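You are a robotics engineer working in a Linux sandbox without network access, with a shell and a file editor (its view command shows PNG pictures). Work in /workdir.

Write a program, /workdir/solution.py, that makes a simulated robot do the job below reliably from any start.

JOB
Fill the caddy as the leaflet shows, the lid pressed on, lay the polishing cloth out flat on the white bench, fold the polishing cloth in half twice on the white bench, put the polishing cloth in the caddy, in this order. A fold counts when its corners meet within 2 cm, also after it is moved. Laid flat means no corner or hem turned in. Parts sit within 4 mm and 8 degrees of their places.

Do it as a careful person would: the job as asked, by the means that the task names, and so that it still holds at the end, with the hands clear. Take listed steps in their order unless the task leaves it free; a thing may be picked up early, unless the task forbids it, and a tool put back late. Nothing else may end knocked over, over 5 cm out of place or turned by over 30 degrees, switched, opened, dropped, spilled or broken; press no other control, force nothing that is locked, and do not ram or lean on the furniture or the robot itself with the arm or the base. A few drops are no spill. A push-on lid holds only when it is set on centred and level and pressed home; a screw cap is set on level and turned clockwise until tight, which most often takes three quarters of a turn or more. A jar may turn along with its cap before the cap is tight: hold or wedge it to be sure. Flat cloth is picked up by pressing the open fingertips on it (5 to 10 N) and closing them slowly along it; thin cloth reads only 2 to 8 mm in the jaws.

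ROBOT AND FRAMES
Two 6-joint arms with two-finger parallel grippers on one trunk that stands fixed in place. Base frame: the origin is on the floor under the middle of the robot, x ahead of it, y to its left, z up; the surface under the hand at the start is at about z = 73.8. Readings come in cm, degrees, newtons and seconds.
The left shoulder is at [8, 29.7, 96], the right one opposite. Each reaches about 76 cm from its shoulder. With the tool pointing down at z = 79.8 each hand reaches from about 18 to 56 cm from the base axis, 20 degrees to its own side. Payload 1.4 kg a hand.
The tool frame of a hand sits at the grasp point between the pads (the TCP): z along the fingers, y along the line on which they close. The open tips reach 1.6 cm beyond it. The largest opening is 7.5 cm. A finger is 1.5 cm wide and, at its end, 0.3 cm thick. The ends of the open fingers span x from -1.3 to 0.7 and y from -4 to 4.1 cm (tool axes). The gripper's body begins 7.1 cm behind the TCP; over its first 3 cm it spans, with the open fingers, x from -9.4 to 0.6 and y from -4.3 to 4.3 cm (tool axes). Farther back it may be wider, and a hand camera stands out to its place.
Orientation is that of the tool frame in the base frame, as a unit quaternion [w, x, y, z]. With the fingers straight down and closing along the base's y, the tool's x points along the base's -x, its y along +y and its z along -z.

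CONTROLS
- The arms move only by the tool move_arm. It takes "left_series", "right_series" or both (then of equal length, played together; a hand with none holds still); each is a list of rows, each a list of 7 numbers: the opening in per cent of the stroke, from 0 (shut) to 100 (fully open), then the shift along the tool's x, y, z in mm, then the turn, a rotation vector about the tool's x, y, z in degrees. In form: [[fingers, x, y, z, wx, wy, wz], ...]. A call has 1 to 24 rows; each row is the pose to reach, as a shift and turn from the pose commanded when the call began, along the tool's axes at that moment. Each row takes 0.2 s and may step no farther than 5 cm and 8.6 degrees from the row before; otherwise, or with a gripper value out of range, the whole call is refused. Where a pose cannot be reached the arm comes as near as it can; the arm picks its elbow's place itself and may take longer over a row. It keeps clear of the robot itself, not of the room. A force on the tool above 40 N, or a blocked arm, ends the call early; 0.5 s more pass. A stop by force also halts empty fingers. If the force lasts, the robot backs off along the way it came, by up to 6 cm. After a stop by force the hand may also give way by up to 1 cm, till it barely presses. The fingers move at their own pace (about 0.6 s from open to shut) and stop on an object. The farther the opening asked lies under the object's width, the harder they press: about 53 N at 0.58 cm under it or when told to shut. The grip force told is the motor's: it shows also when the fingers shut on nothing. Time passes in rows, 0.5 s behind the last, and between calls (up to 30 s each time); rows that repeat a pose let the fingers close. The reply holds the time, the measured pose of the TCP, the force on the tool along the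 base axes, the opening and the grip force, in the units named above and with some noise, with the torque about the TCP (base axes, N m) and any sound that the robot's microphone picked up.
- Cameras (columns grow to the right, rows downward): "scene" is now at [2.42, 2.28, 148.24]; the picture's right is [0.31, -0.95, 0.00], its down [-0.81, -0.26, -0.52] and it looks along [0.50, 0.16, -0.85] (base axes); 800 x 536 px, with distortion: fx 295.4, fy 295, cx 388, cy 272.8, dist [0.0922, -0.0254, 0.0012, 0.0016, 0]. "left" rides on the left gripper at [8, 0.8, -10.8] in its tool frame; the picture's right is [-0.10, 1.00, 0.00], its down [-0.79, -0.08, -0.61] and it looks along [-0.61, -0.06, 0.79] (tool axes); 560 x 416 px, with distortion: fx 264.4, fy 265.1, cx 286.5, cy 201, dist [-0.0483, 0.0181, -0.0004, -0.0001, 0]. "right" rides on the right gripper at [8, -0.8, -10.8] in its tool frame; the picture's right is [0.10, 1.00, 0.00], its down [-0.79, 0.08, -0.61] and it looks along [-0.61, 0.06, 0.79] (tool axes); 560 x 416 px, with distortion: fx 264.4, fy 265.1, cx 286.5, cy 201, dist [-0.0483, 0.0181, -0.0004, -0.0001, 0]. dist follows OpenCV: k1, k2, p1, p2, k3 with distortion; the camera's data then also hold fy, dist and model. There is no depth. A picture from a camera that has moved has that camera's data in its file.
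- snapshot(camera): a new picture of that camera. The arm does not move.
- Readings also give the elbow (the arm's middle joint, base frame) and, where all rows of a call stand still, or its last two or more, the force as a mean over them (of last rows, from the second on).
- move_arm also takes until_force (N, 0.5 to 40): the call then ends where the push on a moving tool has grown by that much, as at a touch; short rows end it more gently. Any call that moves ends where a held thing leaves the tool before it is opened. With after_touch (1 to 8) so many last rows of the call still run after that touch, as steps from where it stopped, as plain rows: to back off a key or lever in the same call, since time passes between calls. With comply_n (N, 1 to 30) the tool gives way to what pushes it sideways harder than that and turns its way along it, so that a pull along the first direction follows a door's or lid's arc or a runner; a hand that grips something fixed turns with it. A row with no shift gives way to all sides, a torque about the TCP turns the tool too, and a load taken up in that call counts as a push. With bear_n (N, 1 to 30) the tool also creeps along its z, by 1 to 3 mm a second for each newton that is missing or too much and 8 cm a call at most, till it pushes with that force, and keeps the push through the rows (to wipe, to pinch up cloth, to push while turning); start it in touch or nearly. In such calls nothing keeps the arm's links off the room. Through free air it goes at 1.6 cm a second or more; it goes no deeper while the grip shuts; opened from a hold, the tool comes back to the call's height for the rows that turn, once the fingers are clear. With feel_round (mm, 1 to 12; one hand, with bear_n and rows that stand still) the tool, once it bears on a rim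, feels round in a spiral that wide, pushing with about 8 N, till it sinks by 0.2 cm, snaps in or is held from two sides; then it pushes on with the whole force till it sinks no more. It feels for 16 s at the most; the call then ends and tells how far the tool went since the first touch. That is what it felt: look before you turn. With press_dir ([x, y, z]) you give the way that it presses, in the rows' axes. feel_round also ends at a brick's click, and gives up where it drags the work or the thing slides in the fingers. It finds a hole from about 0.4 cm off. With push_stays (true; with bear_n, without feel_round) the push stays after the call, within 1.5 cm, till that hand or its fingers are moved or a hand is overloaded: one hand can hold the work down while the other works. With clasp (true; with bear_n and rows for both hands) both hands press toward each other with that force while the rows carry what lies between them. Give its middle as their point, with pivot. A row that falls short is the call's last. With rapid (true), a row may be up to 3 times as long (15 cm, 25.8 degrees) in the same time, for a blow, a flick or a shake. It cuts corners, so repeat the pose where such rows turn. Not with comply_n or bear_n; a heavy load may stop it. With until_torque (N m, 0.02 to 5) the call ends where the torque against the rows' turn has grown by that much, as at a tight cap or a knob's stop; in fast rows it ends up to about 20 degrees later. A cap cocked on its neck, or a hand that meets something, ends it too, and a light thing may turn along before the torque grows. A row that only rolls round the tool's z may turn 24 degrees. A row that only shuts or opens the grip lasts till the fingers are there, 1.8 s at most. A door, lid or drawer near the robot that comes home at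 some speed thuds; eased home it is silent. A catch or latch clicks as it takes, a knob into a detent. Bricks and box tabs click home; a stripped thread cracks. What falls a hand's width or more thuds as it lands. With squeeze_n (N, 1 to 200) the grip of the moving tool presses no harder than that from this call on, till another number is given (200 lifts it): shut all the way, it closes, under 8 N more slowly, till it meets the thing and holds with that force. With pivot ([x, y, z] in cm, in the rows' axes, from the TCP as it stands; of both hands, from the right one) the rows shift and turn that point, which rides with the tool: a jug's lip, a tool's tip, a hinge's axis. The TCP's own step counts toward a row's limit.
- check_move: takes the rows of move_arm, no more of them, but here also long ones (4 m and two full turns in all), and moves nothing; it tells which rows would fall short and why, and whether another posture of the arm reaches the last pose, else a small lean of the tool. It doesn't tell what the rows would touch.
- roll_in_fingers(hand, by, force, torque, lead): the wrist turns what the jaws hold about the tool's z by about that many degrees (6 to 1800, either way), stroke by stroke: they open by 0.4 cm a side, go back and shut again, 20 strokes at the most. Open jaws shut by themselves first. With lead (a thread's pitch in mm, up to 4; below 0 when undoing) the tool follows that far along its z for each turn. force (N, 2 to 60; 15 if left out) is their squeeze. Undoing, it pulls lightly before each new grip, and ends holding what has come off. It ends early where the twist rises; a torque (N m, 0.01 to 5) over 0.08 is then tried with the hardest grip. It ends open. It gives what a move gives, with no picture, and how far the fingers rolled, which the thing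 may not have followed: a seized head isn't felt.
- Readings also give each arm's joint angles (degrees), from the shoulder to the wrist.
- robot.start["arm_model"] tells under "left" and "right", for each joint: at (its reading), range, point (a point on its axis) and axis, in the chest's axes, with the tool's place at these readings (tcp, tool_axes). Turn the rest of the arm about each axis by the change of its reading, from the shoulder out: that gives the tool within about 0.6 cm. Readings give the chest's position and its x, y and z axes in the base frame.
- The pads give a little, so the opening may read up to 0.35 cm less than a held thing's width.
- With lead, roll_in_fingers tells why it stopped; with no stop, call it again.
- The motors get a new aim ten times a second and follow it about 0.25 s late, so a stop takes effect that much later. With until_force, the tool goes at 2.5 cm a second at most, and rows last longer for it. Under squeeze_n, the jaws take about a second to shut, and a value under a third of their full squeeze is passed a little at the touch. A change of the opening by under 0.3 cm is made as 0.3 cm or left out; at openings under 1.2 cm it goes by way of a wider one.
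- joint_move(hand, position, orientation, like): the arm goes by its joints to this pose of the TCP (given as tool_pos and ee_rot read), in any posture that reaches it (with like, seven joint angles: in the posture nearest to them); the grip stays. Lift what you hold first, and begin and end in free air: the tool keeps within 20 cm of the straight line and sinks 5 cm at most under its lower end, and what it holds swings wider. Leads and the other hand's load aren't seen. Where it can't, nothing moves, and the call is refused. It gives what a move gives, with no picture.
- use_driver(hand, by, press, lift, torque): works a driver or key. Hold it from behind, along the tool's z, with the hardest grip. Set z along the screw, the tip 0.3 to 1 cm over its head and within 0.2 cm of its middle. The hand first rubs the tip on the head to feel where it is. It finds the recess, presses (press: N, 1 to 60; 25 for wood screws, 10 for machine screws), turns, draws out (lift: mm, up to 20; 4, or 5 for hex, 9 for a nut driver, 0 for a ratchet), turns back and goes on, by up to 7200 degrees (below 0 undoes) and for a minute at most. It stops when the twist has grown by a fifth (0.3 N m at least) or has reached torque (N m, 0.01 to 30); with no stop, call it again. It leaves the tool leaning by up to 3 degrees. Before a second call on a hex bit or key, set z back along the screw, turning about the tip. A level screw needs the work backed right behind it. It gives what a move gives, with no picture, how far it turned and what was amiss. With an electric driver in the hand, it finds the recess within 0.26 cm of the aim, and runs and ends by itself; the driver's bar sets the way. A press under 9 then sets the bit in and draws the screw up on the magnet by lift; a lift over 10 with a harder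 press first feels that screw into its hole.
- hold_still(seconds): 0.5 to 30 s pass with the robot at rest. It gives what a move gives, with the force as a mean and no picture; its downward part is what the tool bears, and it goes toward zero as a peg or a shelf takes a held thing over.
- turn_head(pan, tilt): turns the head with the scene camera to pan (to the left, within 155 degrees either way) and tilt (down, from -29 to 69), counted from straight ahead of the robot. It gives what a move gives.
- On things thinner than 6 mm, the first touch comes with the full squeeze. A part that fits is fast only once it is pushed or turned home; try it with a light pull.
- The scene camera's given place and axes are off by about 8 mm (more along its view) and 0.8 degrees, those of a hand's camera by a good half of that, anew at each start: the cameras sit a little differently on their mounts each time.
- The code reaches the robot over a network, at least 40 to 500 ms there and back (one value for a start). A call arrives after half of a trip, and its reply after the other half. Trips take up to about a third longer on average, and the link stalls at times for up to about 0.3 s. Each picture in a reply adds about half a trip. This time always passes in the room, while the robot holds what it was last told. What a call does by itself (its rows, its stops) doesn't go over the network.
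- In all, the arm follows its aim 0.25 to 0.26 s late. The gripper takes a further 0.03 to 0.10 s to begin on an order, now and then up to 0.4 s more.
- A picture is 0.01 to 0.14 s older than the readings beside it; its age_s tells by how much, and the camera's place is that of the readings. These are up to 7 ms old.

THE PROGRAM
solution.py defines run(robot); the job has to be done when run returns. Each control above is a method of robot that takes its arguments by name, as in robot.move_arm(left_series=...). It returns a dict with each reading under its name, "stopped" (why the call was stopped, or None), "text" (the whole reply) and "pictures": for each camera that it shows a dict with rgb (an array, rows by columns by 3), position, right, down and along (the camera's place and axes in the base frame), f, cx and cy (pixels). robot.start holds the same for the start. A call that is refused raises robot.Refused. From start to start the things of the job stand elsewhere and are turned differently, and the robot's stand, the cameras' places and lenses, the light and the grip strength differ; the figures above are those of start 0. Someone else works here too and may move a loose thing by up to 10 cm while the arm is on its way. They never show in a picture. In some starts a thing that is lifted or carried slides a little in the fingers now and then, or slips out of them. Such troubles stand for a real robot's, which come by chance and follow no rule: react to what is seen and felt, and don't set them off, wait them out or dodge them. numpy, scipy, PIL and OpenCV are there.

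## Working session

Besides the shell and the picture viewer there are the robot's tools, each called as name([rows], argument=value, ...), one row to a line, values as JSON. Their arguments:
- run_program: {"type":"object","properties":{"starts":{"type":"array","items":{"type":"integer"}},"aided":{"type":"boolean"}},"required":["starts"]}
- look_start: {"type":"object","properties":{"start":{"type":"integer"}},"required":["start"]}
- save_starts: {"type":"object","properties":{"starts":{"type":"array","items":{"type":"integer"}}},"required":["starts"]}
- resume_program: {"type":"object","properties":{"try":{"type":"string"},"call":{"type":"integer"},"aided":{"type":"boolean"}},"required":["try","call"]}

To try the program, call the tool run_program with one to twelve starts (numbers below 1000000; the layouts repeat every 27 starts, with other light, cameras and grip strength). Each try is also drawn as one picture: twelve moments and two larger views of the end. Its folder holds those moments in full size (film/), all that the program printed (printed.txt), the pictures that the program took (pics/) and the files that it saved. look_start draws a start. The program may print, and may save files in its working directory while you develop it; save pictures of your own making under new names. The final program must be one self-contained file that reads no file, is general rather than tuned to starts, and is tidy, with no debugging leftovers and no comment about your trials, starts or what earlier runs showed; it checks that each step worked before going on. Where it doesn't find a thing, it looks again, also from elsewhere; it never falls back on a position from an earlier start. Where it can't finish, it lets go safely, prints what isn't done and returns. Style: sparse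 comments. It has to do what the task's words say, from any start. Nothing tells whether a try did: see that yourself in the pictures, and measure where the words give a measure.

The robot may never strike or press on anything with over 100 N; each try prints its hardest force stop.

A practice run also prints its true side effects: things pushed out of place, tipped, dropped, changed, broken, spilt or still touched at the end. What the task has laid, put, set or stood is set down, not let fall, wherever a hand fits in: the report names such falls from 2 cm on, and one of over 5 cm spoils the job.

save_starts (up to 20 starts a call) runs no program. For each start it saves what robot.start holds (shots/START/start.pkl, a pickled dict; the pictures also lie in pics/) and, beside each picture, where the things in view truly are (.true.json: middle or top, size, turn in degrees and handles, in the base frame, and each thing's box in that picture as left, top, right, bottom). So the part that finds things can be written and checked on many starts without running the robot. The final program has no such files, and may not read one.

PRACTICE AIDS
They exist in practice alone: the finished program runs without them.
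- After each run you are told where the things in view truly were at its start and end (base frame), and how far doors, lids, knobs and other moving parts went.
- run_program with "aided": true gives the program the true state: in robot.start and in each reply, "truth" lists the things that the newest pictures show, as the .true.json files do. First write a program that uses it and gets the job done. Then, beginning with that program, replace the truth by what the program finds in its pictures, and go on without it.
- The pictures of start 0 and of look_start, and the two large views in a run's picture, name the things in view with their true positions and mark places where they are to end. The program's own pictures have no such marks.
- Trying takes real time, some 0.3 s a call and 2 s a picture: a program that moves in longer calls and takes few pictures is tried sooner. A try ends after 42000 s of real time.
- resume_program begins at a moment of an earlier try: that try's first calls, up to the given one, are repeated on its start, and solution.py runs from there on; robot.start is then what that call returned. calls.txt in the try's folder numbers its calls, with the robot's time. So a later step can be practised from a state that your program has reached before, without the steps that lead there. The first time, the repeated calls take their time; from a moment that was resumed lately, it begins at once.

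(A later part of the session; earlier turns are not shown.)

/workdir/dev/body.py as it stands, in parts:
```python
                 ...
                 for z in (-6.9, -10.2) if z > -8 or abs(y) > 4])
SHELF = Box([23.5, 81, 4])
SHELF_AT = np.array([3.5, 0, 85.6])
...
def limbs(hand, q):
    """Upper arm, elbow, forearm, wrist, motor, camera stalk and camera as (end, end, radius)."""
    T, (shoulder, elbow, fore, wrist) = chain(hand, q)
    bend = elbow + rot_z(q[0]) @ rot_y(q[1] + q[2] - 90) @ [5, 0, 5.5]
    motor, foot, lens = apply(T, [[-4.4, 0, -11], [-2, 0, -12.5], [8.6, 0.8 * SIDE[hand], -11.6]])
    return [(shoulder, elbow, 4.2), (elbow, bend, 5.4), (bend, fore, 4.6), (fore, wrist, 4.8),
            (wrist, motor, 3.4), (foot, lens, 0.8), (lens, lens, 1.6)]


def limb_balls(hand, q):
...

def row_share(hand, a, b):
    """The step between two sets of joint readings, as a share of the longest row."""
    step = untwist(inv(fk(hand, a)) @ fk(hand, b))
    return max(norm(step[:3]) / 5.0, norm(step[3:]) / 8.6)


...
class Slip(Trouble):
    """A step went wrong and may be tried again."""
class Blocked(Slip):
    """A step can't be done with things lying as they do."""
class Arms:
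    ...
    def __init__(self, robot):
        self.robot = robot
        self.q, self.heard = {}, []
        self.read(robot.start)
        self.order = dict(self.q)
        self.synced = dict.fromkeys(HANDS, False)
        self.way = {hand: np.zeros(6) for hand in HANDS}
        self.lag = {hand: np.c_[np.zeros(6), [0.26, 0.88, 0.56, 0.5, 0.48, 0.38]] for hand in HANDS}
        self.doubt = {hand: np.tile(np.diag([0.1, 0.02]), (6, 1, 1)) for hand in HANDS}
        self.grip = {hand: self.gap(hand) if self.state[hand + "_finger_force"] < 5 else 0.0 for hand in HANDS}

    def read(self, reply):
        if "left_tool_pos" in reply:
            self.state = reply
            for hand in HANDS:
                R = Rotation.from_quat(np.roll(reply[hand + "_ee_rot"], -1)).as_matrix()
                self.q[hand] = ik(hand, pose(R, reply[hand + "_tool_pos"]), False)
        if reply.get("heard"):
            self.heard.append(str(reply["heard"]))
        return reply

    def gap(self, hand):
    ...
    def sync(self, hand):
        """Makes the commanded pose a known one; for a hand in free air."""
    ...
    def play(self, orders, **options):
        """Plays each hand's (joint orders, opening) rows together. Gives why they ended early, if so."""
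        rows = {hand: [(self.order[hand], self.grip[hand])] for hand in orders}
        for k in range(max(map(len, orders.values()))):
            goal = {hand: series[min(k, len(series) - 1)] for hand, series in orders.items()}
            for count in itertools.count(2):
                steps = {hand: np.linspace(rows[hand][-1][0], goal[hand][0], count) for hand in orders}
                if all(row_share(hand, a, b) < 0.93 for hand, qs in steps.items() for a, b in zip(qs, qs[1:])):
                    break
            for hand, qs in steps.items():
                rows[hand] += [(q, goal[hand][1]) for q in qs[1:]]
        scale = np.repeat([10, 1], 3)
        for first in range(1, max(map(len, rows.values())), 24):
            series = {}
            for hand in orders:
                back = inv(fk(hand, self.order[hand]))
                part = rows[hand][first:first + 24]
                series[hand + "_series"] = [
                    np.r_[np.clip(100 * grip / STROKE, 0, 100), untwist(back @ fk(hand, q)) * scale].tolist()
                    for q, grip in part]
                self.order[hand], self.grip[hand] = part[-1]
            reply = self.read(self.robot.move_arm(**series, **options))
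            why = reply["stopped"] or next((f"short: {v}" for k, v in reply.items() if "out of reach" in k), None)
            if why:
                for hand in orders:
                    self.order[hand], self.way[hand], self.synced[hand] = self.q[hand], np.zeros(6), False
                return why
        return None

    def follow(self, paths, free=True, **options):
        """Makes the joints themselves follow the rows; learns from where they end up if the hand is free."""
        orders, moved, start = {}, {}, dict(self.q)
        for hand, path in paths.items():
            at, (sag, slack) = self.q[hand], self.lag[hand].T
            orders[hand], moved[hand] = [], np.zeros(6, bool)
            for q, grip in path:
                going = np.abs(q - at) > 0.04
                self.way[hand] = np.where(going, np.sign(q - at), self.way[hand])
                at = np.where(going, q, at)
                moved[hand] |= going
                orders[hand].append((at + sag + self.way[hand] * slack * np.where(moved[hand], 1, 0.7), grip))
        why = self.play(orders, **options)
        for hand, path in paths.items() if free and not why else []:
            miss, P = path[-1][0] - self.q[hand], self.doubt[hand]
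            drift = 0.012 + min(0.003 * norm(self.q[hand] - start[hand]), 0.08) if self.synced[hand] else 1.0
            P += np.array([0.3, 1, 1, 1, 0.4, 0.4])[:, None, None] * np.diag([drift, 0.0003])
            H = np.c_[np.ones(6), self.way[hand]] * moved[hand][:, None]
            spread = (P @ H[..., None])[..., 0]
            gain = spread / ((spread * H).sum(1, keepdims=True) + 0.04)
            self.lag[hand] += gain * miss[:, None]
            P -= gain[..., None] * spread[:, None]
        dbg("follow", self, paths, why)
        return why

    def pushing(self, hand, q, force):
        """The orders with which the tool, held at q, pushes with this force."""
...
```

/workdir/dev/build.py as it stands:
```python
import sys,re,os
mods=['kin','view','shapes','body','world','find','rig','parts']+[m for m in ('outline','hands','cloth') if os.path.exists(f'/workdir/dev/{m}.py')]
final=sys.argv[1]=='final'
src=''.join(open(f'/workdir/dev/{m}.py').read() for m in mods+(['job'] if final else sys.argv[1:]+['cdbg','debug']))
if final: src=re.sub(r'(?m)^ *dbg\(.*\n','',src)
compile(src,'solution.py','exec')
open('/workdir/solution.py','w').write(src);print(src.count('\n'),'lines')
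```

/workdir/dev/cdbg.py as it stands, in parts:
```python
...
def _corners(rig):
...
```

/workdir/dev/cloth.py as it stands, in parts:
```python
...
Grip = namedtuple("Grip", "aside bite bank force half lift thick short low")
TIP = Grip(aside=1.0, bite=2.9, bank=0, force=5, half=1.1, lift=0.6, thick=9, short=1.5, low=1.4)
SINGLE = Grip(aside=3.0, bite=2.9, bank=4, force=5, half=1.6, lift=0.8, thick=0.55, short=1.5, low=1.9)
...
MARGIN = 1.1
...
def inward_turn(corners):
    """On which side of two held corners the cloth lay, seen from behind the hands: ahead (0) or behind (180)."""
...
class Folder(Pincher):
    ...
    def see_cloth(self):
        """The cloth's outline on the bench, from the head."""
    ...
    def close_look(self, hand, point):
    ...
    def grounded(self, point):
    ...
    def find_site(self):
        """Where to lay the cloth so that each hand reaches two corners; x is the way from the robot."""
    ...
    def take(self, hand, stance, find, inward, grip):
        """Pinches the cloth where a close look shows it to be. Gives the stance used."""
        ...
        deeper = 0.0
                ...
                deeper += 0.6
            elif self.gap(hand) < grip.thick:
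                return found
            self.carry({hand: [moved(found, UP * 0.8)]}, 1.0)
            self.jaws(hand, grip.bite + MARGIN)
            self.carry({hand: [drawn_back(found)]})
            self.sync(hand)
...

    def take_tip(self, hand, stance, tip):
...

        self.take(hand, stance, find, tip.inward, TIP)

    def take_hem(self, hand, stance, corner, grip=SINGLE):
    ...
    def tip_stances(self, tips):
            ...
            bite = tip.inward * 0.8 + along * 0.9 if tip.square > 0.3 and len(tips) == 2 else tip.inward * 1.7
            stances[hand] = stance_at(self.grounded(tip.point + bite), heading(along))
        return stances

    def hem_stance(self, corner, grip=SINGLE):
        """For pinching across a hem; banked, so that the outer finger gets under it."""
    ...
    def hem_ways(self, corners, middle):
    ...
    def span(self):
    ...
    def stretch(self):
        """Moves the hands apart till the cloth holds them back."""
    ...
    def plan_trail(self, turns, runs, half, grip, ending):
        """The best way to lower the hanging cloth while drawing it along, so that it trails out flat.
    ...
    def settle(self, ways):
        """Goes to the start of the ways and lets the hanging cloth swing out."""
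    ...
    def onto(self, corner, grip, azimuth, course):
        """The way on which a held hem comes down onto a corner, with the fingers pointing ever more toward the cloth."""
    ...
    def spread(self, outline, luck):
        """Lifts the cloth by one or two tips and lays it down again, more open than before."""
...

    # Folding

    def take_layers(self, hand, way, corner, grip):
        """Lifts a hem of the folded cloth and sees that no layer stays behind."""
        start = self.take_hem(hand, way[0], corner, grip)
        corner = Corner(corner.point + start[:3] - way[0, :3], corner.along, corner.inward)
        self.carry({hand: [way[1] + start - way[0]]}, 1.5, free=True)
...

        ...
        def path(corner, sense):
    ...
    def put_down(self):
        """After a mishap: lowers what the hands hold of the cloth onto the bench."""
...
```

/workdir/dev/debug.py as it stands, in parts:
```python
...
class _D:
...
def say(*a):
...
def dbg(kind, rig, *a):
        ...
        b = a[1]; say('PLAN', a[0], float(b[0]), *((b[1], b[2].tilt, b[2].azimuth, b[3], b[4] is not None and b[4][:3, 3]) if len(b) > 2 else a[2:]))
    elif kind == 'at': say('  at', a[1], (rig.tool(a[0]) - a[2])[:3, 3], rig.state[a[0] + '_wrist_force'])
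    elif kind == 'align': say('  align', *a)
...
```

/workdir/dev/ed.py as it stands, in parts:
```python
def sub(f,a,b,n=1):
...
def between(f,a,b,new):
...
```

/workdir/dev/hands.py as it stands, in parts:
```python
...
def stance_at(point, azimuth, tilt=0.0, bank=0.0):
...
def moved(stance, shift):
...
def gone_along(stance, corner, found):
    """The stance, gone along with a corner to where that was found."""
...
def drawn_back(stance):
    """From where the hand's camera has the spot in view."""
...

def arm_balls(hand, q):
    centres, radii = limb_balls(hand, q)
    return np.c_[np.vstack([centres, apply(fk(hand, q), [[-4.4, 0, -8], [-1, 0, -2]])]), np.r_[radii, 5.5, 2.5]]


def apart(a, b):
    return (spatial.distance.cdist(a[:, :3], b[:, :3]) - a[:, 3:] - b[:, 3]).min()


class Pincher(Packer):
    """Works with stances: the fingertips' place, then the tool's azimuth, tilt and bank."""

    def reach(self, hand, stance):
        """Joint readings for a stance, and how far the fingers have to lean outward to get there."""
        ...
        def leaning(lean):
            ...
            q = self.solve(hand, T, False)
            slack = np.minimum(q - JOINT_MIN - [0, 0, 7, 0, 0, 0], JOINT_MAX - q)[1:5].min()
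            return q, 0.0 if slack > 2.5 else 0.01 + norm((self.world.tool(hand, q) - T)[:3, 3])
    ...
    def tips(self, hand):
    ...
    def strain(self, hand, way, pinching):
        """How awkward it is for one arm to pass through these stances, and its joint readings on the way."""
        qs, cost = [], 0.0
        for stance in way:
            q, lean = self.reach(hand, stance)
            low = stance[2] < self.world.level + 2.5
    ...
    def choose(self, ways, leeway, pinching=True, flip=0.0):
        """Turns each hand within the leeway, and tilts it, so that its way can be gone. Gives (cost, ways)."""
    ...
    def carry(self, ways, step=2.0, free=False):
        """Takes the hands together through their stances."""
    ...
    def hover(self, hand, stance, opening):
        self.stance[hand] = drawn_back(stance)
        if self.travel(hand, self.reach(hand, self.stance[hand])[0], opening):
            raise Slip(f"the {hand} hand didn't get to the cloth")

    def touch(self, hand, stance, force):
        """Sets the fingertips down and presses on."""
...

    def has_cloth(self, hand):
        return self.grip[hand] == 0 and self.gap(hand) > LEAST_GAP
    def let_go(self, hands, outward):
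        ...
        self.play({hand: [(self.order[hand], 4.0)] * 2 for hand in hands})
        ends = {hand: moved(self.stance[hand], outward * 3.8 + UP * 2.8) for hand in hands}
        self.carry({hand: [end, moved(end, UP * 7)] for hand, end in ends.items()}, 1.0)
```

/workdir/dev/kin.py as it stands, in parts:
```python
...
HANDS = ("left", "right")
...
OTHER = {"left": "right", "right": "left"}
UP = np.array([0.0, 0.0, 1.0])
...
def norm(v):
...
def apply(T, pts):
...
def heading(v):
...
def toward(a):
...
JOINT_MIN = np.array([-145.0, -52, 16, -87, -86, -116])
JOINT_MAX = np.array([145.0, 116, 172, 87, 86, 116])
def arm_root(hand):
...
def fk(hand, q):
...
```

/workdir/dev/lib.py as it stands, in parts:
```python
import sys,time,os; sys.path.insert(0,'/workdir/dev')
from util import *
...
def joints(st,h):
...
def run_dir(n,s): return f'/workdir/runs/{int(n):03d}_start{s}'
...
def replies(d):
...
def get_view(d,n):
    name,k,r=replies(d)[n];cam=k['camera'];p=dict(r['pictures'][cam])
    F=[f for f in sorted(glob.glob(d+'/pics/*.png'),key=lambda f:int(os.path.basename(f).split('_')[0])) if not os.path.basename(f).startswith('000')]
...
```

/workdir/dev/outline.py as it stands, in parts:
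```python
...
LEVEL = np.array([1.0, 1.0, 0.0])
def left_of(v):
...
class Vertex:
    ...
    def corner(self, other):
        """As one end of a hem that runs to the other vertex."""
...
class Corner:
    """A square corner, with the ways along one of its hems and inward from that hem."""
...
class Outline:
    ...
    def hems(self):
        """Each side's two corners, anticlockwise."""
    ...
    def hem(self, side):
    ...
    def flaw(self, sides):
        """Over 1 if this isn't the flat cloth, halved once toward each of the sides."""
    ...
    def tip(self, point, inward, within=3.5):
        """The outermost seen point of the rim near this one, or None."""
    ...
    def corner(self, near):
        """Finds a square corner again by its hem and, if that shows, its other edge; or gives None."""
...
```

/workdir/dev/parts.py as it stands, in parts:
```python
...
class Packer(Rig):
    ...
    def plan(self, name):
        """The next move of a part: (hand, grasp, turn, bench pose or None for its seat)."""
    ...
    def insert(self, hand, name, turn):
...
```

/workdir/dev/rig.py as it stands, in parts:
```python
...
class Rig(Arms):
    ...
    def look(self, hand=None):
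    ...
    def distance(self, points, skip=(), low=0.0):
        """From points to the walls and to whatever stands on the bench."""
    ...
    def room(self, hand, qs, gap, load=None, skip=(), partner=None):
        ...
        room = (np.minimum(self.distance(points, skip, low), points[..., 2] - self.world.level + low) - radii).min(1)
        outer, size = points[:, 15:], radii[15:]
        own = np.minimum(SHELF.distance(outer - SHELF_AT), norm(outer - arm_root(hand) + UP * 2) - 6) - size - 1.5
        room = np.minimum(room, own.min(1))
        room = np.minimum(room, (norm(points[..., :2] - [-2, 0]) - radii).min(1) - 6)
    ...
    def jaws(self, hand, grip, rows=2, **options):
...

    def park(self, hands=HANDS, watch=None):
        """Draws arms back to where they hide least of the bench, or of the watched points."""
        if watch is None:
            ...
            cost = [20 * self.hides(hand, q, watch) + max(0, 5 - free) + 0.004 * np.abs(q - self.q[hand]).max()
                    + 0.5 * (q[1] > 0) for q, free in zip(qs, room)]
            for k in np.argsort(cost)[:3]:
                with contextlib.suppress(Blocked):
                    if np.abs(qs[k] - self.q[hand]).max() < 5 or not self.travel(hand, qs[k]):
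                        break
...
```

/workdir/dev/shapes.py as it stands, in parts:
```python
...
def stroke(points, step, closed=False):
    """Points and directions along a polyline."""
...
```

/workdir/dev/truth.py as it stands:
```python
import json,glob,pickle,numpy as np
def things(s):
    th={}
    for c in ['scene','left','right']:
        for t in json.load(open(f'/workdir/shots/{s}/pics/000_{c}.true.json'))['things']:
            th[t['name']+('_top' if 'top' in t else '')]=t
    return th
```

```bash
cd /workdir && python - <<'E'
import sys; sys.path.insert(0,'/workdir/dev')
from lib import *
R=replies(run_dir(52,0))
for k in (288,289,290,291,292):
    r=R[k][2]; print(k,R[k][0],*[(h[0],r[h+'_tool_pos'],r[h+'_wrist_force'],joints(r,h).round()) for h in HANDS],[str(v)[:150] for a,v in r.items() if 'reach' in a])
E
X='follow\| obs \|STAGE\| inf \|^ \| hold \|touch'; dev/lg 52 0 440 520 "$X" 150 | grep -v 'pinch\|stretch' | head -20; dev/lg 52 5 38 105 'follow\|route\| obs ' 140
```

```text
288 move_arm ('l', [30.51, 45.85, 76.65], [1.1, -1.4, 4.2], array([ 61.,  34., 141., -11., -47., -32.])) ('r', [26.0, 22.82, 78.66], [-1.9, -4.8, 2.7], array([73., 58., 67., 24., -9., -9.])) []
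289 move_arm ('l', [30.73, 46.21, 76.84], [-1.0, -0.8, 3.1], array([ 61.,  34., 141., -12., -48., -32.])) ('r', [25.99, 22.3, 78.16], [0.5, 1.0, 1.7], array([ 73.,  58.,  67.,  25., -10.,  -9.])) []
290 move_arm ('l', [30.2, 47.27, 77.05], [2.4, -1.2, -2.4], array([ 62.,  31., 141., -10., -44., -32.])) ('r', [23.5, 22.51, 80.13], [-0.7, -3.0, 1.5], array([ 75.,  56.,  66.,  29., -11.,  -6.])) ["row 5 (row 5: the arm would meet the robot's body; short by 0.5 cm and 0.0 degrees)"]
291 move_arm ('l', [29.96, 46.87, 78.35], [0.4, -3.7, 3.7], array([ 62.,  28., 141.,  -6., -45., -31.])) ('r', [23.53, 22.5, 80.18], [-0.1, 1.0, 0.8], array([ 75.,  56.,  66.,  29., -11.,  -6.])) []
292 move_arm ('l', [16.97, 48.04, 103.67], [3.7, -0.3, 2.4], array([ 58., -47., 130.,  50.,   2.,  -1.])) ('r', [23.52, 22.5, 80.17], [0.2, 0.2, 0.2], array([ 75.,  56.,  66.,  29., -11.,  -6.])) []
440 758s route right 30 0.43 [-4.16 2.6 ]
442 760s route right 30 0.43 [-4.16 2.6 ]
444 761s route right 30 0.43 [-4.16 2.6 ]
445 762s ! {'right': "row 1 (row 1: the arm would meet the robot's body; short by 2.4 cm and 6.0 degrees)"}
446 763s route right 30 0.43 [-4.16 2.6 ]
448 765s route right 30 0.43 [-4.16 2.6 ]
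450 766s route right 30 0.43 [-4.16 2.6 ]
452 768s ! {'right': 'row 1 (row 1: joint 3 at its end (1 is at the shoulder); short by 1.1 cm and 7.0 degrees)'}
452 768s route right 30 0.43 [-4.16 2.6 ]
455 769s CLOTH 0 area 0.49 flaw 14.84 open 0.49 
455 769s route left 39 0.30 [2.6 1.54]
464 787s route right 68 0.44 [-4.16 2.6 ]
465 788s ! {'right': "row 1 (row 1: the arm would meet the robot's body; short by 3.2 cm and 8.0 degrees)"}
466 788s route right 68 0.43 [-4.16 2.6 ]
468 790s route right 68 0.44 [-4.16 2.6 ]
470 792s route right 68 0.44 [-4.16 2.6 ]
472 793s ! {'right': 'row 1 (row 1: joint 3 at its end (1 is at the shoulder); short by 1.1 cm and 7.0 degrees)'}
472 793s SLIP the right hand didn't get to the cloth
475 798s route left 38 0.80 [2.6 2.6]
476 802s route right 30 0.44 [-4.16 2.6 ]
38 56s align tin seated [ 0. -0.02 -0.02 -0.28 0.43 -130. ]
38 56s STAGE tin
38 56s PLAN lid -1.37 right 34 20 330 False
49 72s at grasp [-0.09 -0.11 0. ] [-5.0, -3.1, 0.3]
57 85s align lid [-0.08 -0.03 -0.05 -0.01 -0.18 0. ]
59 87s align lid [-0.17 -0.17 -0.11 -0.32 0.04 -0.01]
61 88s align lid [-0.2 -0.11 -0.12 -0.18 0.15 0.23]
63 90s align lid [-0.19 -0.1 -0.13 -0.2 -0.06 0.15]
65 92s align lid [-0.09 -0.02 0. -0.03 -0.05 0.1 ]
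67 95s press 4 [ 28.84 -38.71 80.1 ] 5.73 [0.9, 0.2, 7.2]
68 97s press 10 [ 28.82 -38.62 80.02] 5.73 [-2.3, 0.8, 11.8]
69 98s press 16 [ 28.77 -38.69 79.95] 5.73 [-0.6, 1.3, 18.5]
70 99s ! {'right': "row 2 (row 2: the arm would meet the robot's body; short by 0.4 cm and 1.0 degrees)"}
70 99s press 22 [ 28.65 -38.72 79.8 ] 5.73 [-1.0, 4.5, 21.0]
77 109s press 8 [ 28.14 -38.78 79.79] 0.00 [-2.7, 0.0, 6.0]
78 111s press 16 [ 28.09 -38.71 79.7 ] 0.00 [-2.6, 1.0, 13.1]
79 112s press 24 [ 27.87 -38.69 79.57] 0.00 [0.9, 0.7, 21.9]
80 113s ! {'right': "row 1 (row 1: the arm would meet the robot's body; short by 0.7 cm and 1.0 degrees)"}
80 113s press 32 [ 27.87 -38.7 79.58] 0.00 [0.7, 0.3, 21.6]
84 117s align lid seated [ -0.01 -0.01 -0.2 1.26 2.27 -29.98]
84 117s PLAN lid -0.62 right 0 60 -30 False
87 121s track right lid 0.21 [ 39.95 -46.98 73.21] False
87 121s SLIP the lid wasn't where it had been seen
89 125s track None caddy 0.81 [ 39.87 -34.04 73.21] False
89 125s track None lid 0.37 [ 38.3 -47.79 73.23] False
89 125s track None brush 0.89 [47.04 -3.55 73.23] False
89 125s track None flask 0.91 [53.67 -7.93 73.23] False
89 125s track None cork 0.89 [48.69 14.51 73.22] False
89 125s track None stand 0.85 [ 47.94 -14.97 73.23] False
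91 132s track right lid 0.24 [ 36.76 -47.18 73.23] False
94 140s track left lid 0.00 False False
97 148s track right lid 0.00 False False
100 156s track left lid 0.00 False False
103 163s track right lid 0.28 [ 36.9 -46.68 73.23] False
105 167s END MEET [7.1 9.3] all 19.9
```

```bash
cd /workdir && python - <<'E'
import sys; sys.path.insert(0,'/workdir/dev')
from lib import *
R=replies(run_dir(52,0))
for k in list(range(407,424))+[440,441,442]:
    r=R[k][2]; h='right'
    if h+'_tool_pos' in r: print(k,R[k][0],list(R[k][1])[0][:5],r[h+'_tool_pos'],joints(r,h).round(),apply(fk(h,joints(r,h)),[8.6,-.8,-11.6]).round(),[str(v)[:60] for a,v in r.items() if 'reach' in a],(r['stopped'] or '')[20:70])
print(JOINT_MIN,JOINT_MAX)
E
dev/lg 52 0 396 425 'follow\| obs \|STAGE\| inf \|^ \| hold \|touch\|!' 150
```

```text
407 move_arm left_ [42.4, 19.51, 78.55] [ 52.  78.  26.  46.  12. -20.] [40.  6. 84.] [] 
408 move_arm left_ [42.4, 19.51, 78.56] [ 52.  78.  26.  46.  12. -20.] [40.  6. 84.] [] 
410 move_arm left_ [42.4, 19.51, 78.55] [ 52.  78.  26.  46.  12. -20.] [40.  6. 84.] [] 
411 move_arm left_ [42.4, 19.51, 78.55] [ 52.  78.  26.  46.  12. -20.] [40.  6. 84.] [] 
412 move_arm left_ [42.4, 19.51, 78.55] [ 52.  78.  26.  46.  12. -20.] [40.  6. 84.] [] 
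413 move_arm left_ [42.4, 19.51, 78.55] [ 52.  78.  26.  46.  12. -20.] [40.  6. 84.] [] 
414 move_arm left_ [42.39, 19.47, 78.55] [ 52.  78.  26.  46.  12. -20.] [40.  6. 84.] [] 
415 move_arm left_ [42.36, 19.51, 78.6] [ 52.  78.  26.  46.  11. -19.] [39.  6. 84.] [] ft hand): the held thing left the tool; the comman
416 move_arm left_ [42.34, 19.52, 78.59] [ 52.  78.  26.  46.  11. -19.] [39.  6. 84.] [] 
417 move_arm left_ [42.34, 19.52, 78.59] [ 52.  78.  26.  46.  11. -19.] [39.  6. 84.] [] 
418 move_arm left_ [42.34, 19.52, 78.6] [ 52.  78.  26.  46.  11. -19.] [39.  6. 84.] [] 
419 move_arm left_ [38.54, 17.79, 113.19] [ 54.  44.  22.  59.  12. -21.] [ 36.   4. 113.] [] 
420 move_arm left_ [38.3, 17.18, 114.02] [ 54.  42.  25.  58.  12. -21.] [ 36.   3. 114.] [] 
421 move_arm left_ [38.34, 17.38, 115.46] [ 54.  42.  22.  58.  12. -21.] [ 36.   3. 114.] [] 
422 move_arm left_ [16.23, 22.81, 105.33] [78. 51. 17. 78. -6. 42.] [  8.  12. 111.] [] 
423 hold_still secon [16.24, 22.8, 105.35] [78. 51. 17. 78. -6. 42.] [  8.  12. 111.] [] 
440 move_arm right [25.68, -17.4, 88.94] [ 33. -55. 173.   2.  -1.  -1.] [ 14. -26.  87.] ['row 1 (row 1: joint 3 at its end (1 is at the shoulder); sho'] 
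441 move_arm right [25.68, -17.4, 88.94] [ 33. -55. 173.   2.  -1.  -1.] [ 14. -26.  87.] ["row 1 (row 1: the arm would meet the robot's body; short by "] 
442 move_arm right [25.68, -17.4, 88.94] [ 33. -55. 173.   2.  -1.  -1.] [ 14. -26.  87.] ['row 1 (row 1: joint 3 at its end (1 is at the shoulder); sho'] 
[-145.  -52.   16.  -87.  -86. -116.] [145. 116. 172.  87.  86. 116.]
396 668s CLOTH 0 area 0.52 flaw 11.21 open 0.50 
396 668s route right 63 0.30 [2.6 1.6]
406 687s pinch right 1.4/0 0.25 [75. 24. 0.]
406 687s route left 54 0.30 [2.6 1.17]
418 710s pinch left 1.1/4 0.58 [-85. 0. 0.]
420 715s stretch 27.80 25.89
421 716s lay -2.35 l [ 5 15]>[39 27] roll -128>-93 tilt 0 bank 0 lean 2 r [-4 40]>[30 52] roll -40>-5 tilt 12 bank 0 lean 25
```

```bash
cd /workdir && python - <<'E'
import sys; sys.path.insert(0,'/workdir/dev')
from lib import *
R=replies(run_dir(52,0))
for k in list(range(424,434)):
    r=R[k][2]; h='right'
    if h+'_tool_pos' in r: print(k,R[k][0],[a[0] for a in R[k][1]],r[h+'_tool_pos'],joints(r,h).round(),apply(fk(h,joints(r,h)),[8.6,-.8,-11.6]).round(),[str(v)[:70] for a,v in r.items() if 'reach' in a],(r['stopped'] or '')[20:70])
E
dev/lg 52 0 424 433 ' obs \|STAGE\| inf \|^ \| hold \|touch\|!' 150
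```

```text
424 move_arm ['l', 'r'] [50.33, 15.35, 79.9] [45. 69. 44. 27.  1.  9.] [40.  6. 83.] [] 
425 move_arm ['l', 'r'] [51.62, 15.05, 79.28] [44. 69. 46. 23.  1.  8.] [41.  5. 82.] [] 
426 move_arm ['l', 'r'] [52.1, 14.68, 79.36] [43. 69. 46. 23.  1.  7.] [42.  5. 82.] [] 
427 move_arm ['l', 'r'] [55.19, 13.2, 87.42] [41. 63. 44. 25.  2.  5.] [45.  4. 89.] [] 
428 move_arm ['l'] [55.19, 13.21, 87.43] [41. 63. 44. 25.  2.  5.] [45.  4. 89.] [] 
429 move_arm ['l'] [55.19, 13.21, 87.43] [41. 63. 44. 25.  2.  5.] [45.  4. 89.] [] 
430 joint_move ['h', 'p', 'o'] [55.19, 13.21, 87.43] [41. 63. 44. 25.  2.  5.] [45.  4. 89.] [] 
431 move_arm ['r'] [23.35, -18.49, 99.19] [ 35. -50. 140.  43.  -2.   1.] [ 12. -27. 101.] ["row 16 (row 16: the arm would meet the robot's body; short by 0.4 cm a"] 
432 move_arm ['r'] [27.71, -15.72, 101.4] [ 35. -57. 154.  13.  -2.   0.] [ 17. -24.  97.] [] 
433 move_arm ['r'] [25.73, -17.27, 95.97] [ 33. -57. 157.  20.  -1.  -0.] [ 14. -26.  94.] ["row 3 (row 3: the arm would meet the robot's body; short by 2.7 cm and"] 
425 732s follow l n25 [-0.47 -0.61 0.33 1.15 -0.71 -0.02] r n25 [ 0.43 -7.66 13.47 -7.56 0.56 0.1 ] 
427 736s follow l n13 [-0.11 1.78 -1.56 -0.15 0.53 0.1 ] r n13 [-0.07 -6.88 14.43 -7.38 0.09 -0.37] 
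427 736s route left 63 0.80 [2.6 2.6]
429 742s follow l n25 [ 0.34 -0.04 -0.11 0.13 0.64 0.25] 
430 743s route right 59 0.80 [2.6 2.6]
431 747s follow r n17 [ 2.21 -4.95 10.27 -7.09 -1.81 1.3 ] short: row 16 (row 16: the arm would meet the robot's body; short by 0.4 cm and 0.0 de
432 748s follow r n1 [-0.22 -7.36 13.32 -5.76 -0.13 -0.91] 
432 748s route right 24 0.75 [2.6 2.6]
433 749s follow r n5 [ 0.79 -12.26 27.32 -29.71 -0.6 -0.27] short: row 3 (row 3: the arm would meet the robot's body; short by 2.7 cm and 5.0
```

```bash
cd /workdir && python - <<'E'
import sys; sys.path.insert(0,'/workdir/dev')
from lib import *
R=replies(run_dir(52,0))
for k in list(range(419,426)):
    r=R[k][2]; print(k,{a:str(b)[:170] for a,b in r.items() if b and not a.startswith(('left_', 'right_', 'chest', 'head', 'clock', 'truth', 'pictures','force stops'))})
E
dev/lg 52 0 404 424 ' obs \|STAGE\| inf \|^ \| hold \|touch\|!\|follow l n[0-9]* \[[^r]*$' 150; cat runs/052_*/log.txt | grep follow | grep -v 'short\|stopped' | python -c "
import sys,re,numpy as np
m=[max(abs(float(x)) for x in re.findall(r'-?\d+\.\d*',l)) for l in sys.stdin]; print(np.histogram(m,[0,1,2,3,4,6,10,99]))"
```

```text
419 {"left joints allow a turn about the tool's z of": '[30.0, -20.0]', "right joints allow a turn about the tool's z of": '[10.0, -90.0]', 'stops so far': '2, the hardest at 54 N'}
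420 {"left joints allow a turn about the tool's z of": '[20.0, -30.0]', "right joints allow a turn about the tool's z of": '[10.0, -90.0]', 'stops so far': '2, the hardest at 54 N'}
421 {"left joints allow a turn about the tool's z of": '[20.0, -30.0]', "right joints allow a turn about the tool's z of": '[20.0, -90.0]', 'stops so far': '2, the hardest at 54 N'}
422 {"left joints allow a turn about the tool's z of": '[10.0, -240.0]', "right joints allow a turn about the tool's z of": '[70.0, 0.0]', 'stops so far': '2, the hardest at 54 N'}
423 {'stops so far': '2, the hardest at 54 N'}
424 {"left joints allow a turn about the tool's z of": '[30.0, -10.0]', "right joints allow a turn about the tool's z of": '[110.0, -130.0]', 'stops so far': '2, the hardest at 54 N'}
425 {"left joints allow a turn about the tool's z of": '[30.0, 0.0]', "right joints allow a turn about the tool's z of": '[110.0, -120.0]', 'stops so far': '2, the hardest at 54 N'}
404 684s follow r n1 [ 0.15 -0.19 0.84 -0.27 -0.08 0.07] 
406 687s follow r n2 [ 0.31 2. -4.28 2.42 0.07 -0.09] 
406 687s pinch right 1.4/0 0.25 [75. 24. 0.]
406 687s route left 54 0.30 [2.6 1.17]
415 706s follow l n1 [ 0.02 0.52 -0.22 0.75 0.68 0.42] stopped in row 1 (left hand): the held thing left the tool; the commanded pose is now t
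418 710s pinch left 1.1/4 0.58 [-85. 0. 0.]
419 715s follow l n20 [-0.86 -1. 0.81 1.11 -0.75 -1.26] r n20 [ 0.81 4.64 -8.55 4.77 -1.01 0.19] 
420 715s follow l n1 [-1.18 -1.05 0.94 1.02 -0.9 -1.11] r n1 [ 0.87 2.82 -6.03 2.52 -0.62 0.06] 
420 715s stretch 27.80 25.89
421 716s follow l n1 [-0.78 -0.65 0.64 0.83 -0.91 -0.55] r n1 [ 0.64 3.17 -9.51 4.26 -0.4 0.06] 
421 716s lay -2.35 l [ 5 15]>[39 27] roll -128>-93 tilt 0 bank 0 lean 2 r [-4 40]>[30 52] roll -40>-5 tilt 12 bank 0 lean 25
422 722s follow l n21 [-0.94 -1.45 1. 1.08 -0.99 -1.42] r n21 [ 0.65 7.76 -15.02 7.96 -0.57 0.52] 
(array([2299,  889,  320,  114,   66,   42,   15]), array([ 0,  1,  2,  3,  4,  6, 10, 99]))
```

```bash
cd /workdir/dev && python - <<'E'
from ed import *
sub('body.py','''            if why:
                for hand in orders:
                    self.order[hand], self.way[hand], self.synced[hand] = self.q[hand], np.zeros(6), False
''','''            if why:
                self.synced = dict.fromkeys(HANDS, False)
                for hand in orders:
                    self.order[hand], self.way[hand] = self.q[hand], np.zeros(6)
''')
sub('body.py','''            gain = spread / ((spread * H).sum(1, keepdims=True) + 0.04)
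            self.lag[hand] += gain * miss[:, None]
''','''            gain = spread / ((spread * H).sum(1, keepdims=True) + 0.04 + 0.2 * (self.q[hand][2] < 40))
            self.lag[hand] = np.clip(self.lag[hand] + gain * np.clip(miss, -2.5, 2.5)[:, None], [-3, 0], [3, 1.5])
            self.synced[hand] &= np.abs(miss).max() < 4
''')
sub('rig.py','''        outer, size = points[:, 15:], radii[15:]
        own = np.minimum(SHELF.distance(outer - SHELF_AT), norm(outer - arm_root(hand) + UP * 2) - 6) - size - 1.5
''','''        outer, size = points[:, 15:], radii[15:] + np.where(radii[15:] == CAMERA_SIZE, 4.0, 1.5)
        own = np.minimum(SHELF.distance(outer - SHELF_AT), norm(outer - arm_root(hand) + UP * 2) - 6) - size
''')
sub('body.py','(lens, lens, 1.6)]','(lens, lens, CAMERA_SIZE)]')
sub('body.py','SHELF = Box','CAMERA_SIZE = 1.6\nSHELF = Box')
between('hands.py','def arm_balls','class Pincher','')
sub('body.py','def row_share','''def arm_balls(hand, q):
    centres, radii = limb_balls(hand, q)
    return np.c_[np.vstack([centres, apply(fk(hand, q), [[-4.4, 0, -8], [-1, 0, -2]])]), np.r_[radii, 5.5, 2.5]]


def apart(a, b):
    return (spatial.distance.cdist(a[:, :3], b[:, :3]) - a[:, 3:] - b[:, 3]).min()


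def row_share''')
sub('rig.py','''    def park(self, hands=HANDS, watch=None):
        """Draws arms back to where they hide least of the bench, or of the watched points."""''','''    def park(self, hands=HANDS, watch=None, passing=()):
        """Draws arms back to where they hide least of the watched points, and let the other arm pass."""''')
sub('rig.py','''                    + 0.5 * (q[1] > 0) for q, free in zip(qs, room)]
''','''                    + 0.5 * (q[1] > 0) for q, free in zip(qs, room)]
            for other in passing:
                cost += np.maximum([9 - apart(arm_balls(hand, q), arm_balls(OTHER[hand], other)) for q in qs], 0)
''')
sub('hands.py','JOINT_MIN - [0, 0, 7, 0, 0, 0]','JOINT_MIN - [0, 0, 12, 0, 0, 0]')
sub('hands.py','''        qs, cost = [], 0.0
        for stance in way:
''','''        qs, cost = [], 0.0
        for stance in [*way, withdrawn(way[-1], -np.sign(way[-1, 5]) * left_of(toward(way[-1, 3])))]:
''')
sub('hands.py','class Pincher','''def withdrawn(stance, outward):
    return moved(stance, outward * 3.8 + UP * 2.0) * [1, 1, 1, 1, 1, 0.7]


class Pincher''')
sub('hands.py','''        ends = {hand: moved(self.stance[hand], outward * 3.8 + UP * 2.8) for hand in hands}
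        self.carry({hand: [end, moved(end, UP * 7)] for hand, end in ends.items()}, 1.0)
''','''        ends = {hand: withdrawn(self.stance[hand], outward) for hand in hands}
        self.carry({hand: [end, np.r_[moved(end, UP * 5 - outward * 2)[:5], 0]] for hand, end in ends.items()}, 1.0)

    def make_way(self, hand, way):
        self.park([OTHER[hand]], passing=[self.reach(hand, stance)[0] for stance in way])
''')
sub('hands.py','''        self.stance[hand] = drawn_back(stance)
        if self.travel''','''        self.stance[hand] = drawn_back(stance)
        if not self.has_cloth(OTHER[hand]):
            self.make_way(hand, [self.stance[hand]])
        if self.travel''') if 0 else None
f='cloth.py'
sub(f,'TIP = Grip(aside=1.0, bite=2.9, bank=0,','TIP = Grip(aside=1.0, bite=2.9, bank=0,')
sub(f,'''            stances[hand] = stance_at(self.grounded(tip.point + bite), heading(along))
''','''            stances[hand] = stance_at(self.grounded(tip.point + bite), heading(along))
''')
sub(f,'''        self.take(hand, stance, find, tip.inward, TIP)''','''        stance = np.r_[stance[:5], SINGLE.bank * left_of(toward(stance[3])) @ tip.inward]
        self.take(hand, stance, find, tip.inward, TIP)''')
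sub(f,'''            elif self.gap(hand) < grip.thick:
                return found
''','''            elif self.gap(hand) < grip.thick:
                for either in HANDS:
                    self.sync(either)
                return found
''')
sub(f,'''        start = self.take_hem(hand, way[0], corner, grip)
''','''        self.make_way(hand, way)
        start = self.take_hem(hand, way[0], corner, grip)
''')
sub(f,'''    # Folding
''','''    def stroke(self, corner, azimuth, tilt=0.0):
        return [stance_at(corner.at(x, x, z), azimuth, tilt) for x, z in ((3.5, 1.6), (0.9, 1.0), (0.9, 0))]

    def smooth(self, corner):
        """Strokes a corner that may stand up, and pats it down."""
        plans = [self.choose({hand: self.stroke(corner, heading(corner.point - arm_root(hand)))}, 80, pinching=False) for hand in HANDS]
        for hand, way in (min(plans, key=lambda plan: plan[0])[1] or {}).items():
            self.make_way(hand, way)
            self.hover(hand, way[0], 0.5)
            found = self.close_look(hand, corner.point).corner(corner)
            if found and norm((found.point - corner.point) * LEVEL) < 2.5:
                way = np.array([gone_along(stance, corner, found) for stance in way])
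            self.pat(hand, way)

    # Folding
''')
sub('hands.py','''    def has_cloth''','''    def pat(self, hand, way):
        self.carry({hand: way[:1]}, 1.2, free=True)
        self.carry({hand: way[1:]}, 0.7)
        self.play({hand: [(self.pushing(hand, self.reach(hand, way[-1])[0], -UP * 3), self.grip[hand])] * 2})
        dbg("touch", self, hand, self.tips(hand) - self.stance[hand][:3])
        self.carry({hand: [moved(way[-1], UP * 3), moved(way[-1], UP * 8)]})

    def has_cloth''')
E
cat ed.py; cat > e6.py <<'E'


MAXN = 60
_dice = np.random.default_rng(int(__import__('time').time() * 1e6) % 2 ** 31)
class Lab(Folder):
    fancy = False
    def pinch(self, hand, stance, inward, grip):
        if not self.fancy: return super().pinch(hand, stance, inward, grip)
        roll, shove = _dice.choice([0, 0, -20, 20]), _dice.uniform(0, 1.3)
        self.touch(hand, stance, grip.force)
        self.play({hand: [(self.order[hand], gap) for gap in np.linspace(self.grip[hand], grip.half, 6)[1:]]}, squeeze_n=7)
        half = self.gap(hand)
        self.carry({hand: [moved(stance, (UP + inward * shove) * grip.lift) + np.r_[[0] * 5, roll * np.sign(stance[5])]]}, 1.0)
        self.jaws(hand, 0.0)
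        self.carry({hand: [moved(stance, UP * 2 + inward * 1.5)]}, 1.0)
        say('PINCH', hand, self.nth, *map(float, (grip.aside, grip.bite, grip.bank, grip.force, grip.half, grip.lift, roll, shove, stance[4], half, self.gap(hand))))
    def grab(self, hand, stance, corner, aside):
        U = _dice.uniform
        self.hover(hand, stance, 4)
        for self.nth in range(4):
            bite = U(1.5, 3.6)
            g = SINGLE._replace(aside=aside, bite=bite, bank=U(2, 9), force=U(3, 8), half=max(0.6, bite * U(0.3, 0.85)), lift=U(0.3, 1.5)) if self.nth < 2 else SINGLE._replace(aside=aside, half=1.2, lift=0.5)
            self.jaws(hand, g.bite + MARGIN)
            c = self.close_look(hand, stance[:3]).corner(corner)
            if c is None: raise Slip('lost')
            s = np.r_[self.hem_stance(c, g)[:3], stance[3:5], g.bank * np.sign(stance[5])]
            self.fancy = True; self.pinch(hand, s, corner.inward, g); self.fancy = False
            if self.has_cloth(hand) and self.gap(hand) < (0.165 if self.nth == 0 and U() < 0.5 else 0.55):
                return [self.sync(h) for h in HANDS]
            self.carry({hand: [moved(s, UP * 0.8)]}, 1.0); self.jaws(hand, 4); self.carry({hand: [drawn_back(s)]}); self.sync(hand)
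        raise Slip('no grip')
    def peek(self, mates, tag):
        out = {}
        for h, m in mates.items():
            if tag or not out: v = self.look(h)
            if tag: cv2.imwrite('p%03d.jpg' % _D.calls, v.rgb[:, :, ::-1])
            out[h] = (_corners(self) + getattr(_D, 'bias', {}).get(h, 0) - m.point) @ np.array([m.along, m.inward, UP]).T
        return out
    def trial(self, outline, side):
        U = _dice.uniform
        g = SINGLE._replace(aside=U(1.3, 3.2), low=U(1.5, 4.2), short=8); bank = _dice.choice([0.3, 1, 1]); wide = _dice.choice([2.5, 5]); moving = int(U() < 0.4)
        def ending(corner, azimuth):
            return self.onto(corner, g, azimuth, [(x, z - (g.low - 1.9) * (x > 5), b * bank) for x, z, b in ((15, 6, 0), (12, 6, 0), (8.5, 5.7, 0), (5.1, 4, 0.6), (1.8, 1.2, 1), (0, 0, 1))])
        holds = [dict(zip(HANDS, sorted(ends, key=lambda end: -end.point @ self.site[:3, 1]))) for ends in (outline.hems() if side is None else [outline.hem(side)])]
        cost, ways, corners = min(((*self.hem_ways(hold, outline.points.mean(0)), hold) for hold in holds), key=lambda plan: plan[0])
        if np.isinf(cost): raise Blocked('bad')
        for hand in HANDS: self.grab(hand, ways[hand][0], corners[hand], g.aside)
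        self.carry({hand: way[1:3] for hand, way in ways.items()}); self.stretch()
        if not all(map(self.has_cloth, HANDS)): raise Slip("the cloth has slipped")
        ways, mates = self.plan_trail([inward_turn(corners)], range(-9, 12, 3), (10, self.span() / 2 + g.aside - 0.4), g, ending)
        self.settle(ways); self.carry({hand: way[1:-3] for hand, way in ways.items()}, 1.5, free=True)
        for h in HANDS:
            o = self.close_look(h, mates[h].point); dbg('corner', self, o, mates[h], o.corner(mates[h]))
        P = _corners(self); held = {h: np.argmin(norm(P - self.tips(h))) for h in HANDS}; low = {h: np.argmin(norm(P - mates[h].point) + 99 * np.isin(range(4), list(held.values()))) for h in HANDS}
        self.carry({hand: way[-3:] for hand, way in ways.items()}, 1.2, free=True); self.carry({hand: way[-1:] for hand, way in ways.items()}, free=True)
        at = {h: Corner(self.grounded(self.tips(h)), m.along, m.inward) for h, m in mates.items()}; gaps = {h: self.gap(h) for h in HANDS}
        A = self.peek(at, 1); out = -mates['left'].inward; call = _D.calls
        if moving: self.grip.update(dict.fromkeys(HANDS, wide))
        else: self.play({hand: [(self.order[hand], wide)] * 2 for hand in HANDS})
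        ends = {hand: withdrawn(self.stance[hand], out) for hand in HANDS}
        self.carry({hand: [end, np.r_[moved(end, UP * 5 - out * 2)[:5], 0]] for hand, end in ends.items()}, 1.0)
        B = self.peek(at, 1)
        for h in HANDS:
            self.grip[h] = 0.5; way = self.stroke(Corner(at[h].at(-g.aside, -1.2, 0.15), at[h].along, at[h].inward), *self.stance[h][3:5])
            self.carry({h: [moved(way[0], UP * 5)]}); self.pat(h, np.array(way))
        C = self.peek(at, 1)
        for h in HANDS: say('REL', h, call, *map(float, (gaps[h], g.aside, g.low, abs(ways[h][-1, 5]), wide, moving, *A[h][held[h]], *B[h][held[h]], *C[h][held[h]], *A[h][low[h]], *C[h][low[h]])))
        return out
    def pack_cloth(self):
        side, done, smoothed = None, 0, False
        while done < globals().get('TRIALS', 16):
            o = self.see_cloth(); dbg('cloth', self, o, []); _D.notes.clear(); self.site = self.find_site(); f = o.flaw([])
            try:
                if side is None and f > 2.5 or side is None and smoothed and f > 1.2:
                    smoothed = False; self.spread(o, lambda: _dice.normal(0, 0.06))
                elif side is None and not smoothed:
                    smoothed = True
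                    for c, _ in o.hems(): self.smooth(c)
                else:
                    s, side, smoothed = side, None, False; side = self.trial(o, s); done += 1
            except Slip as slip:
                dbg('slip', self, slip); self.put_down()
Folder = Lab
E
cd .. && python dev/build.py job e6 && python -c "
import sys; sys.path.insert(0,'dev'); import lib; print(lib.apart, lib.Pincher)"; grep -n "^def \|^class " dev/hands.py
```

```text
def sub(f,a,b,n=1):
    f='/workdir/dev/'+f; s=open(f).read(); assert s.count(a)>=1,(f,a); open(f,'w').write(s.replace(a,b) if n==0 else s.replace(a,b,n))
def between(f,a,b,new):
    f='/workdir/dev/'+f; s=open(f).read(); i=s.index(a); j=s.index(b,i) if b else len(s); open(f,'w').write(s[:i]+new+s[j:])
2730 lines
<function apart at 0x7f4fa38d74c0> <class 'lib.Pincher'>
10:def lowest_tip(R):
17:def stance_at(point, azimuth, tilt=0.0, bank=0.0):
21:def moved(stance, shift):
25:def gone_along(stance, corner, found):
31:def drawn_back(stance):
36:def withdrawn(stance, outward):
40:class Pincher(Packer):
```

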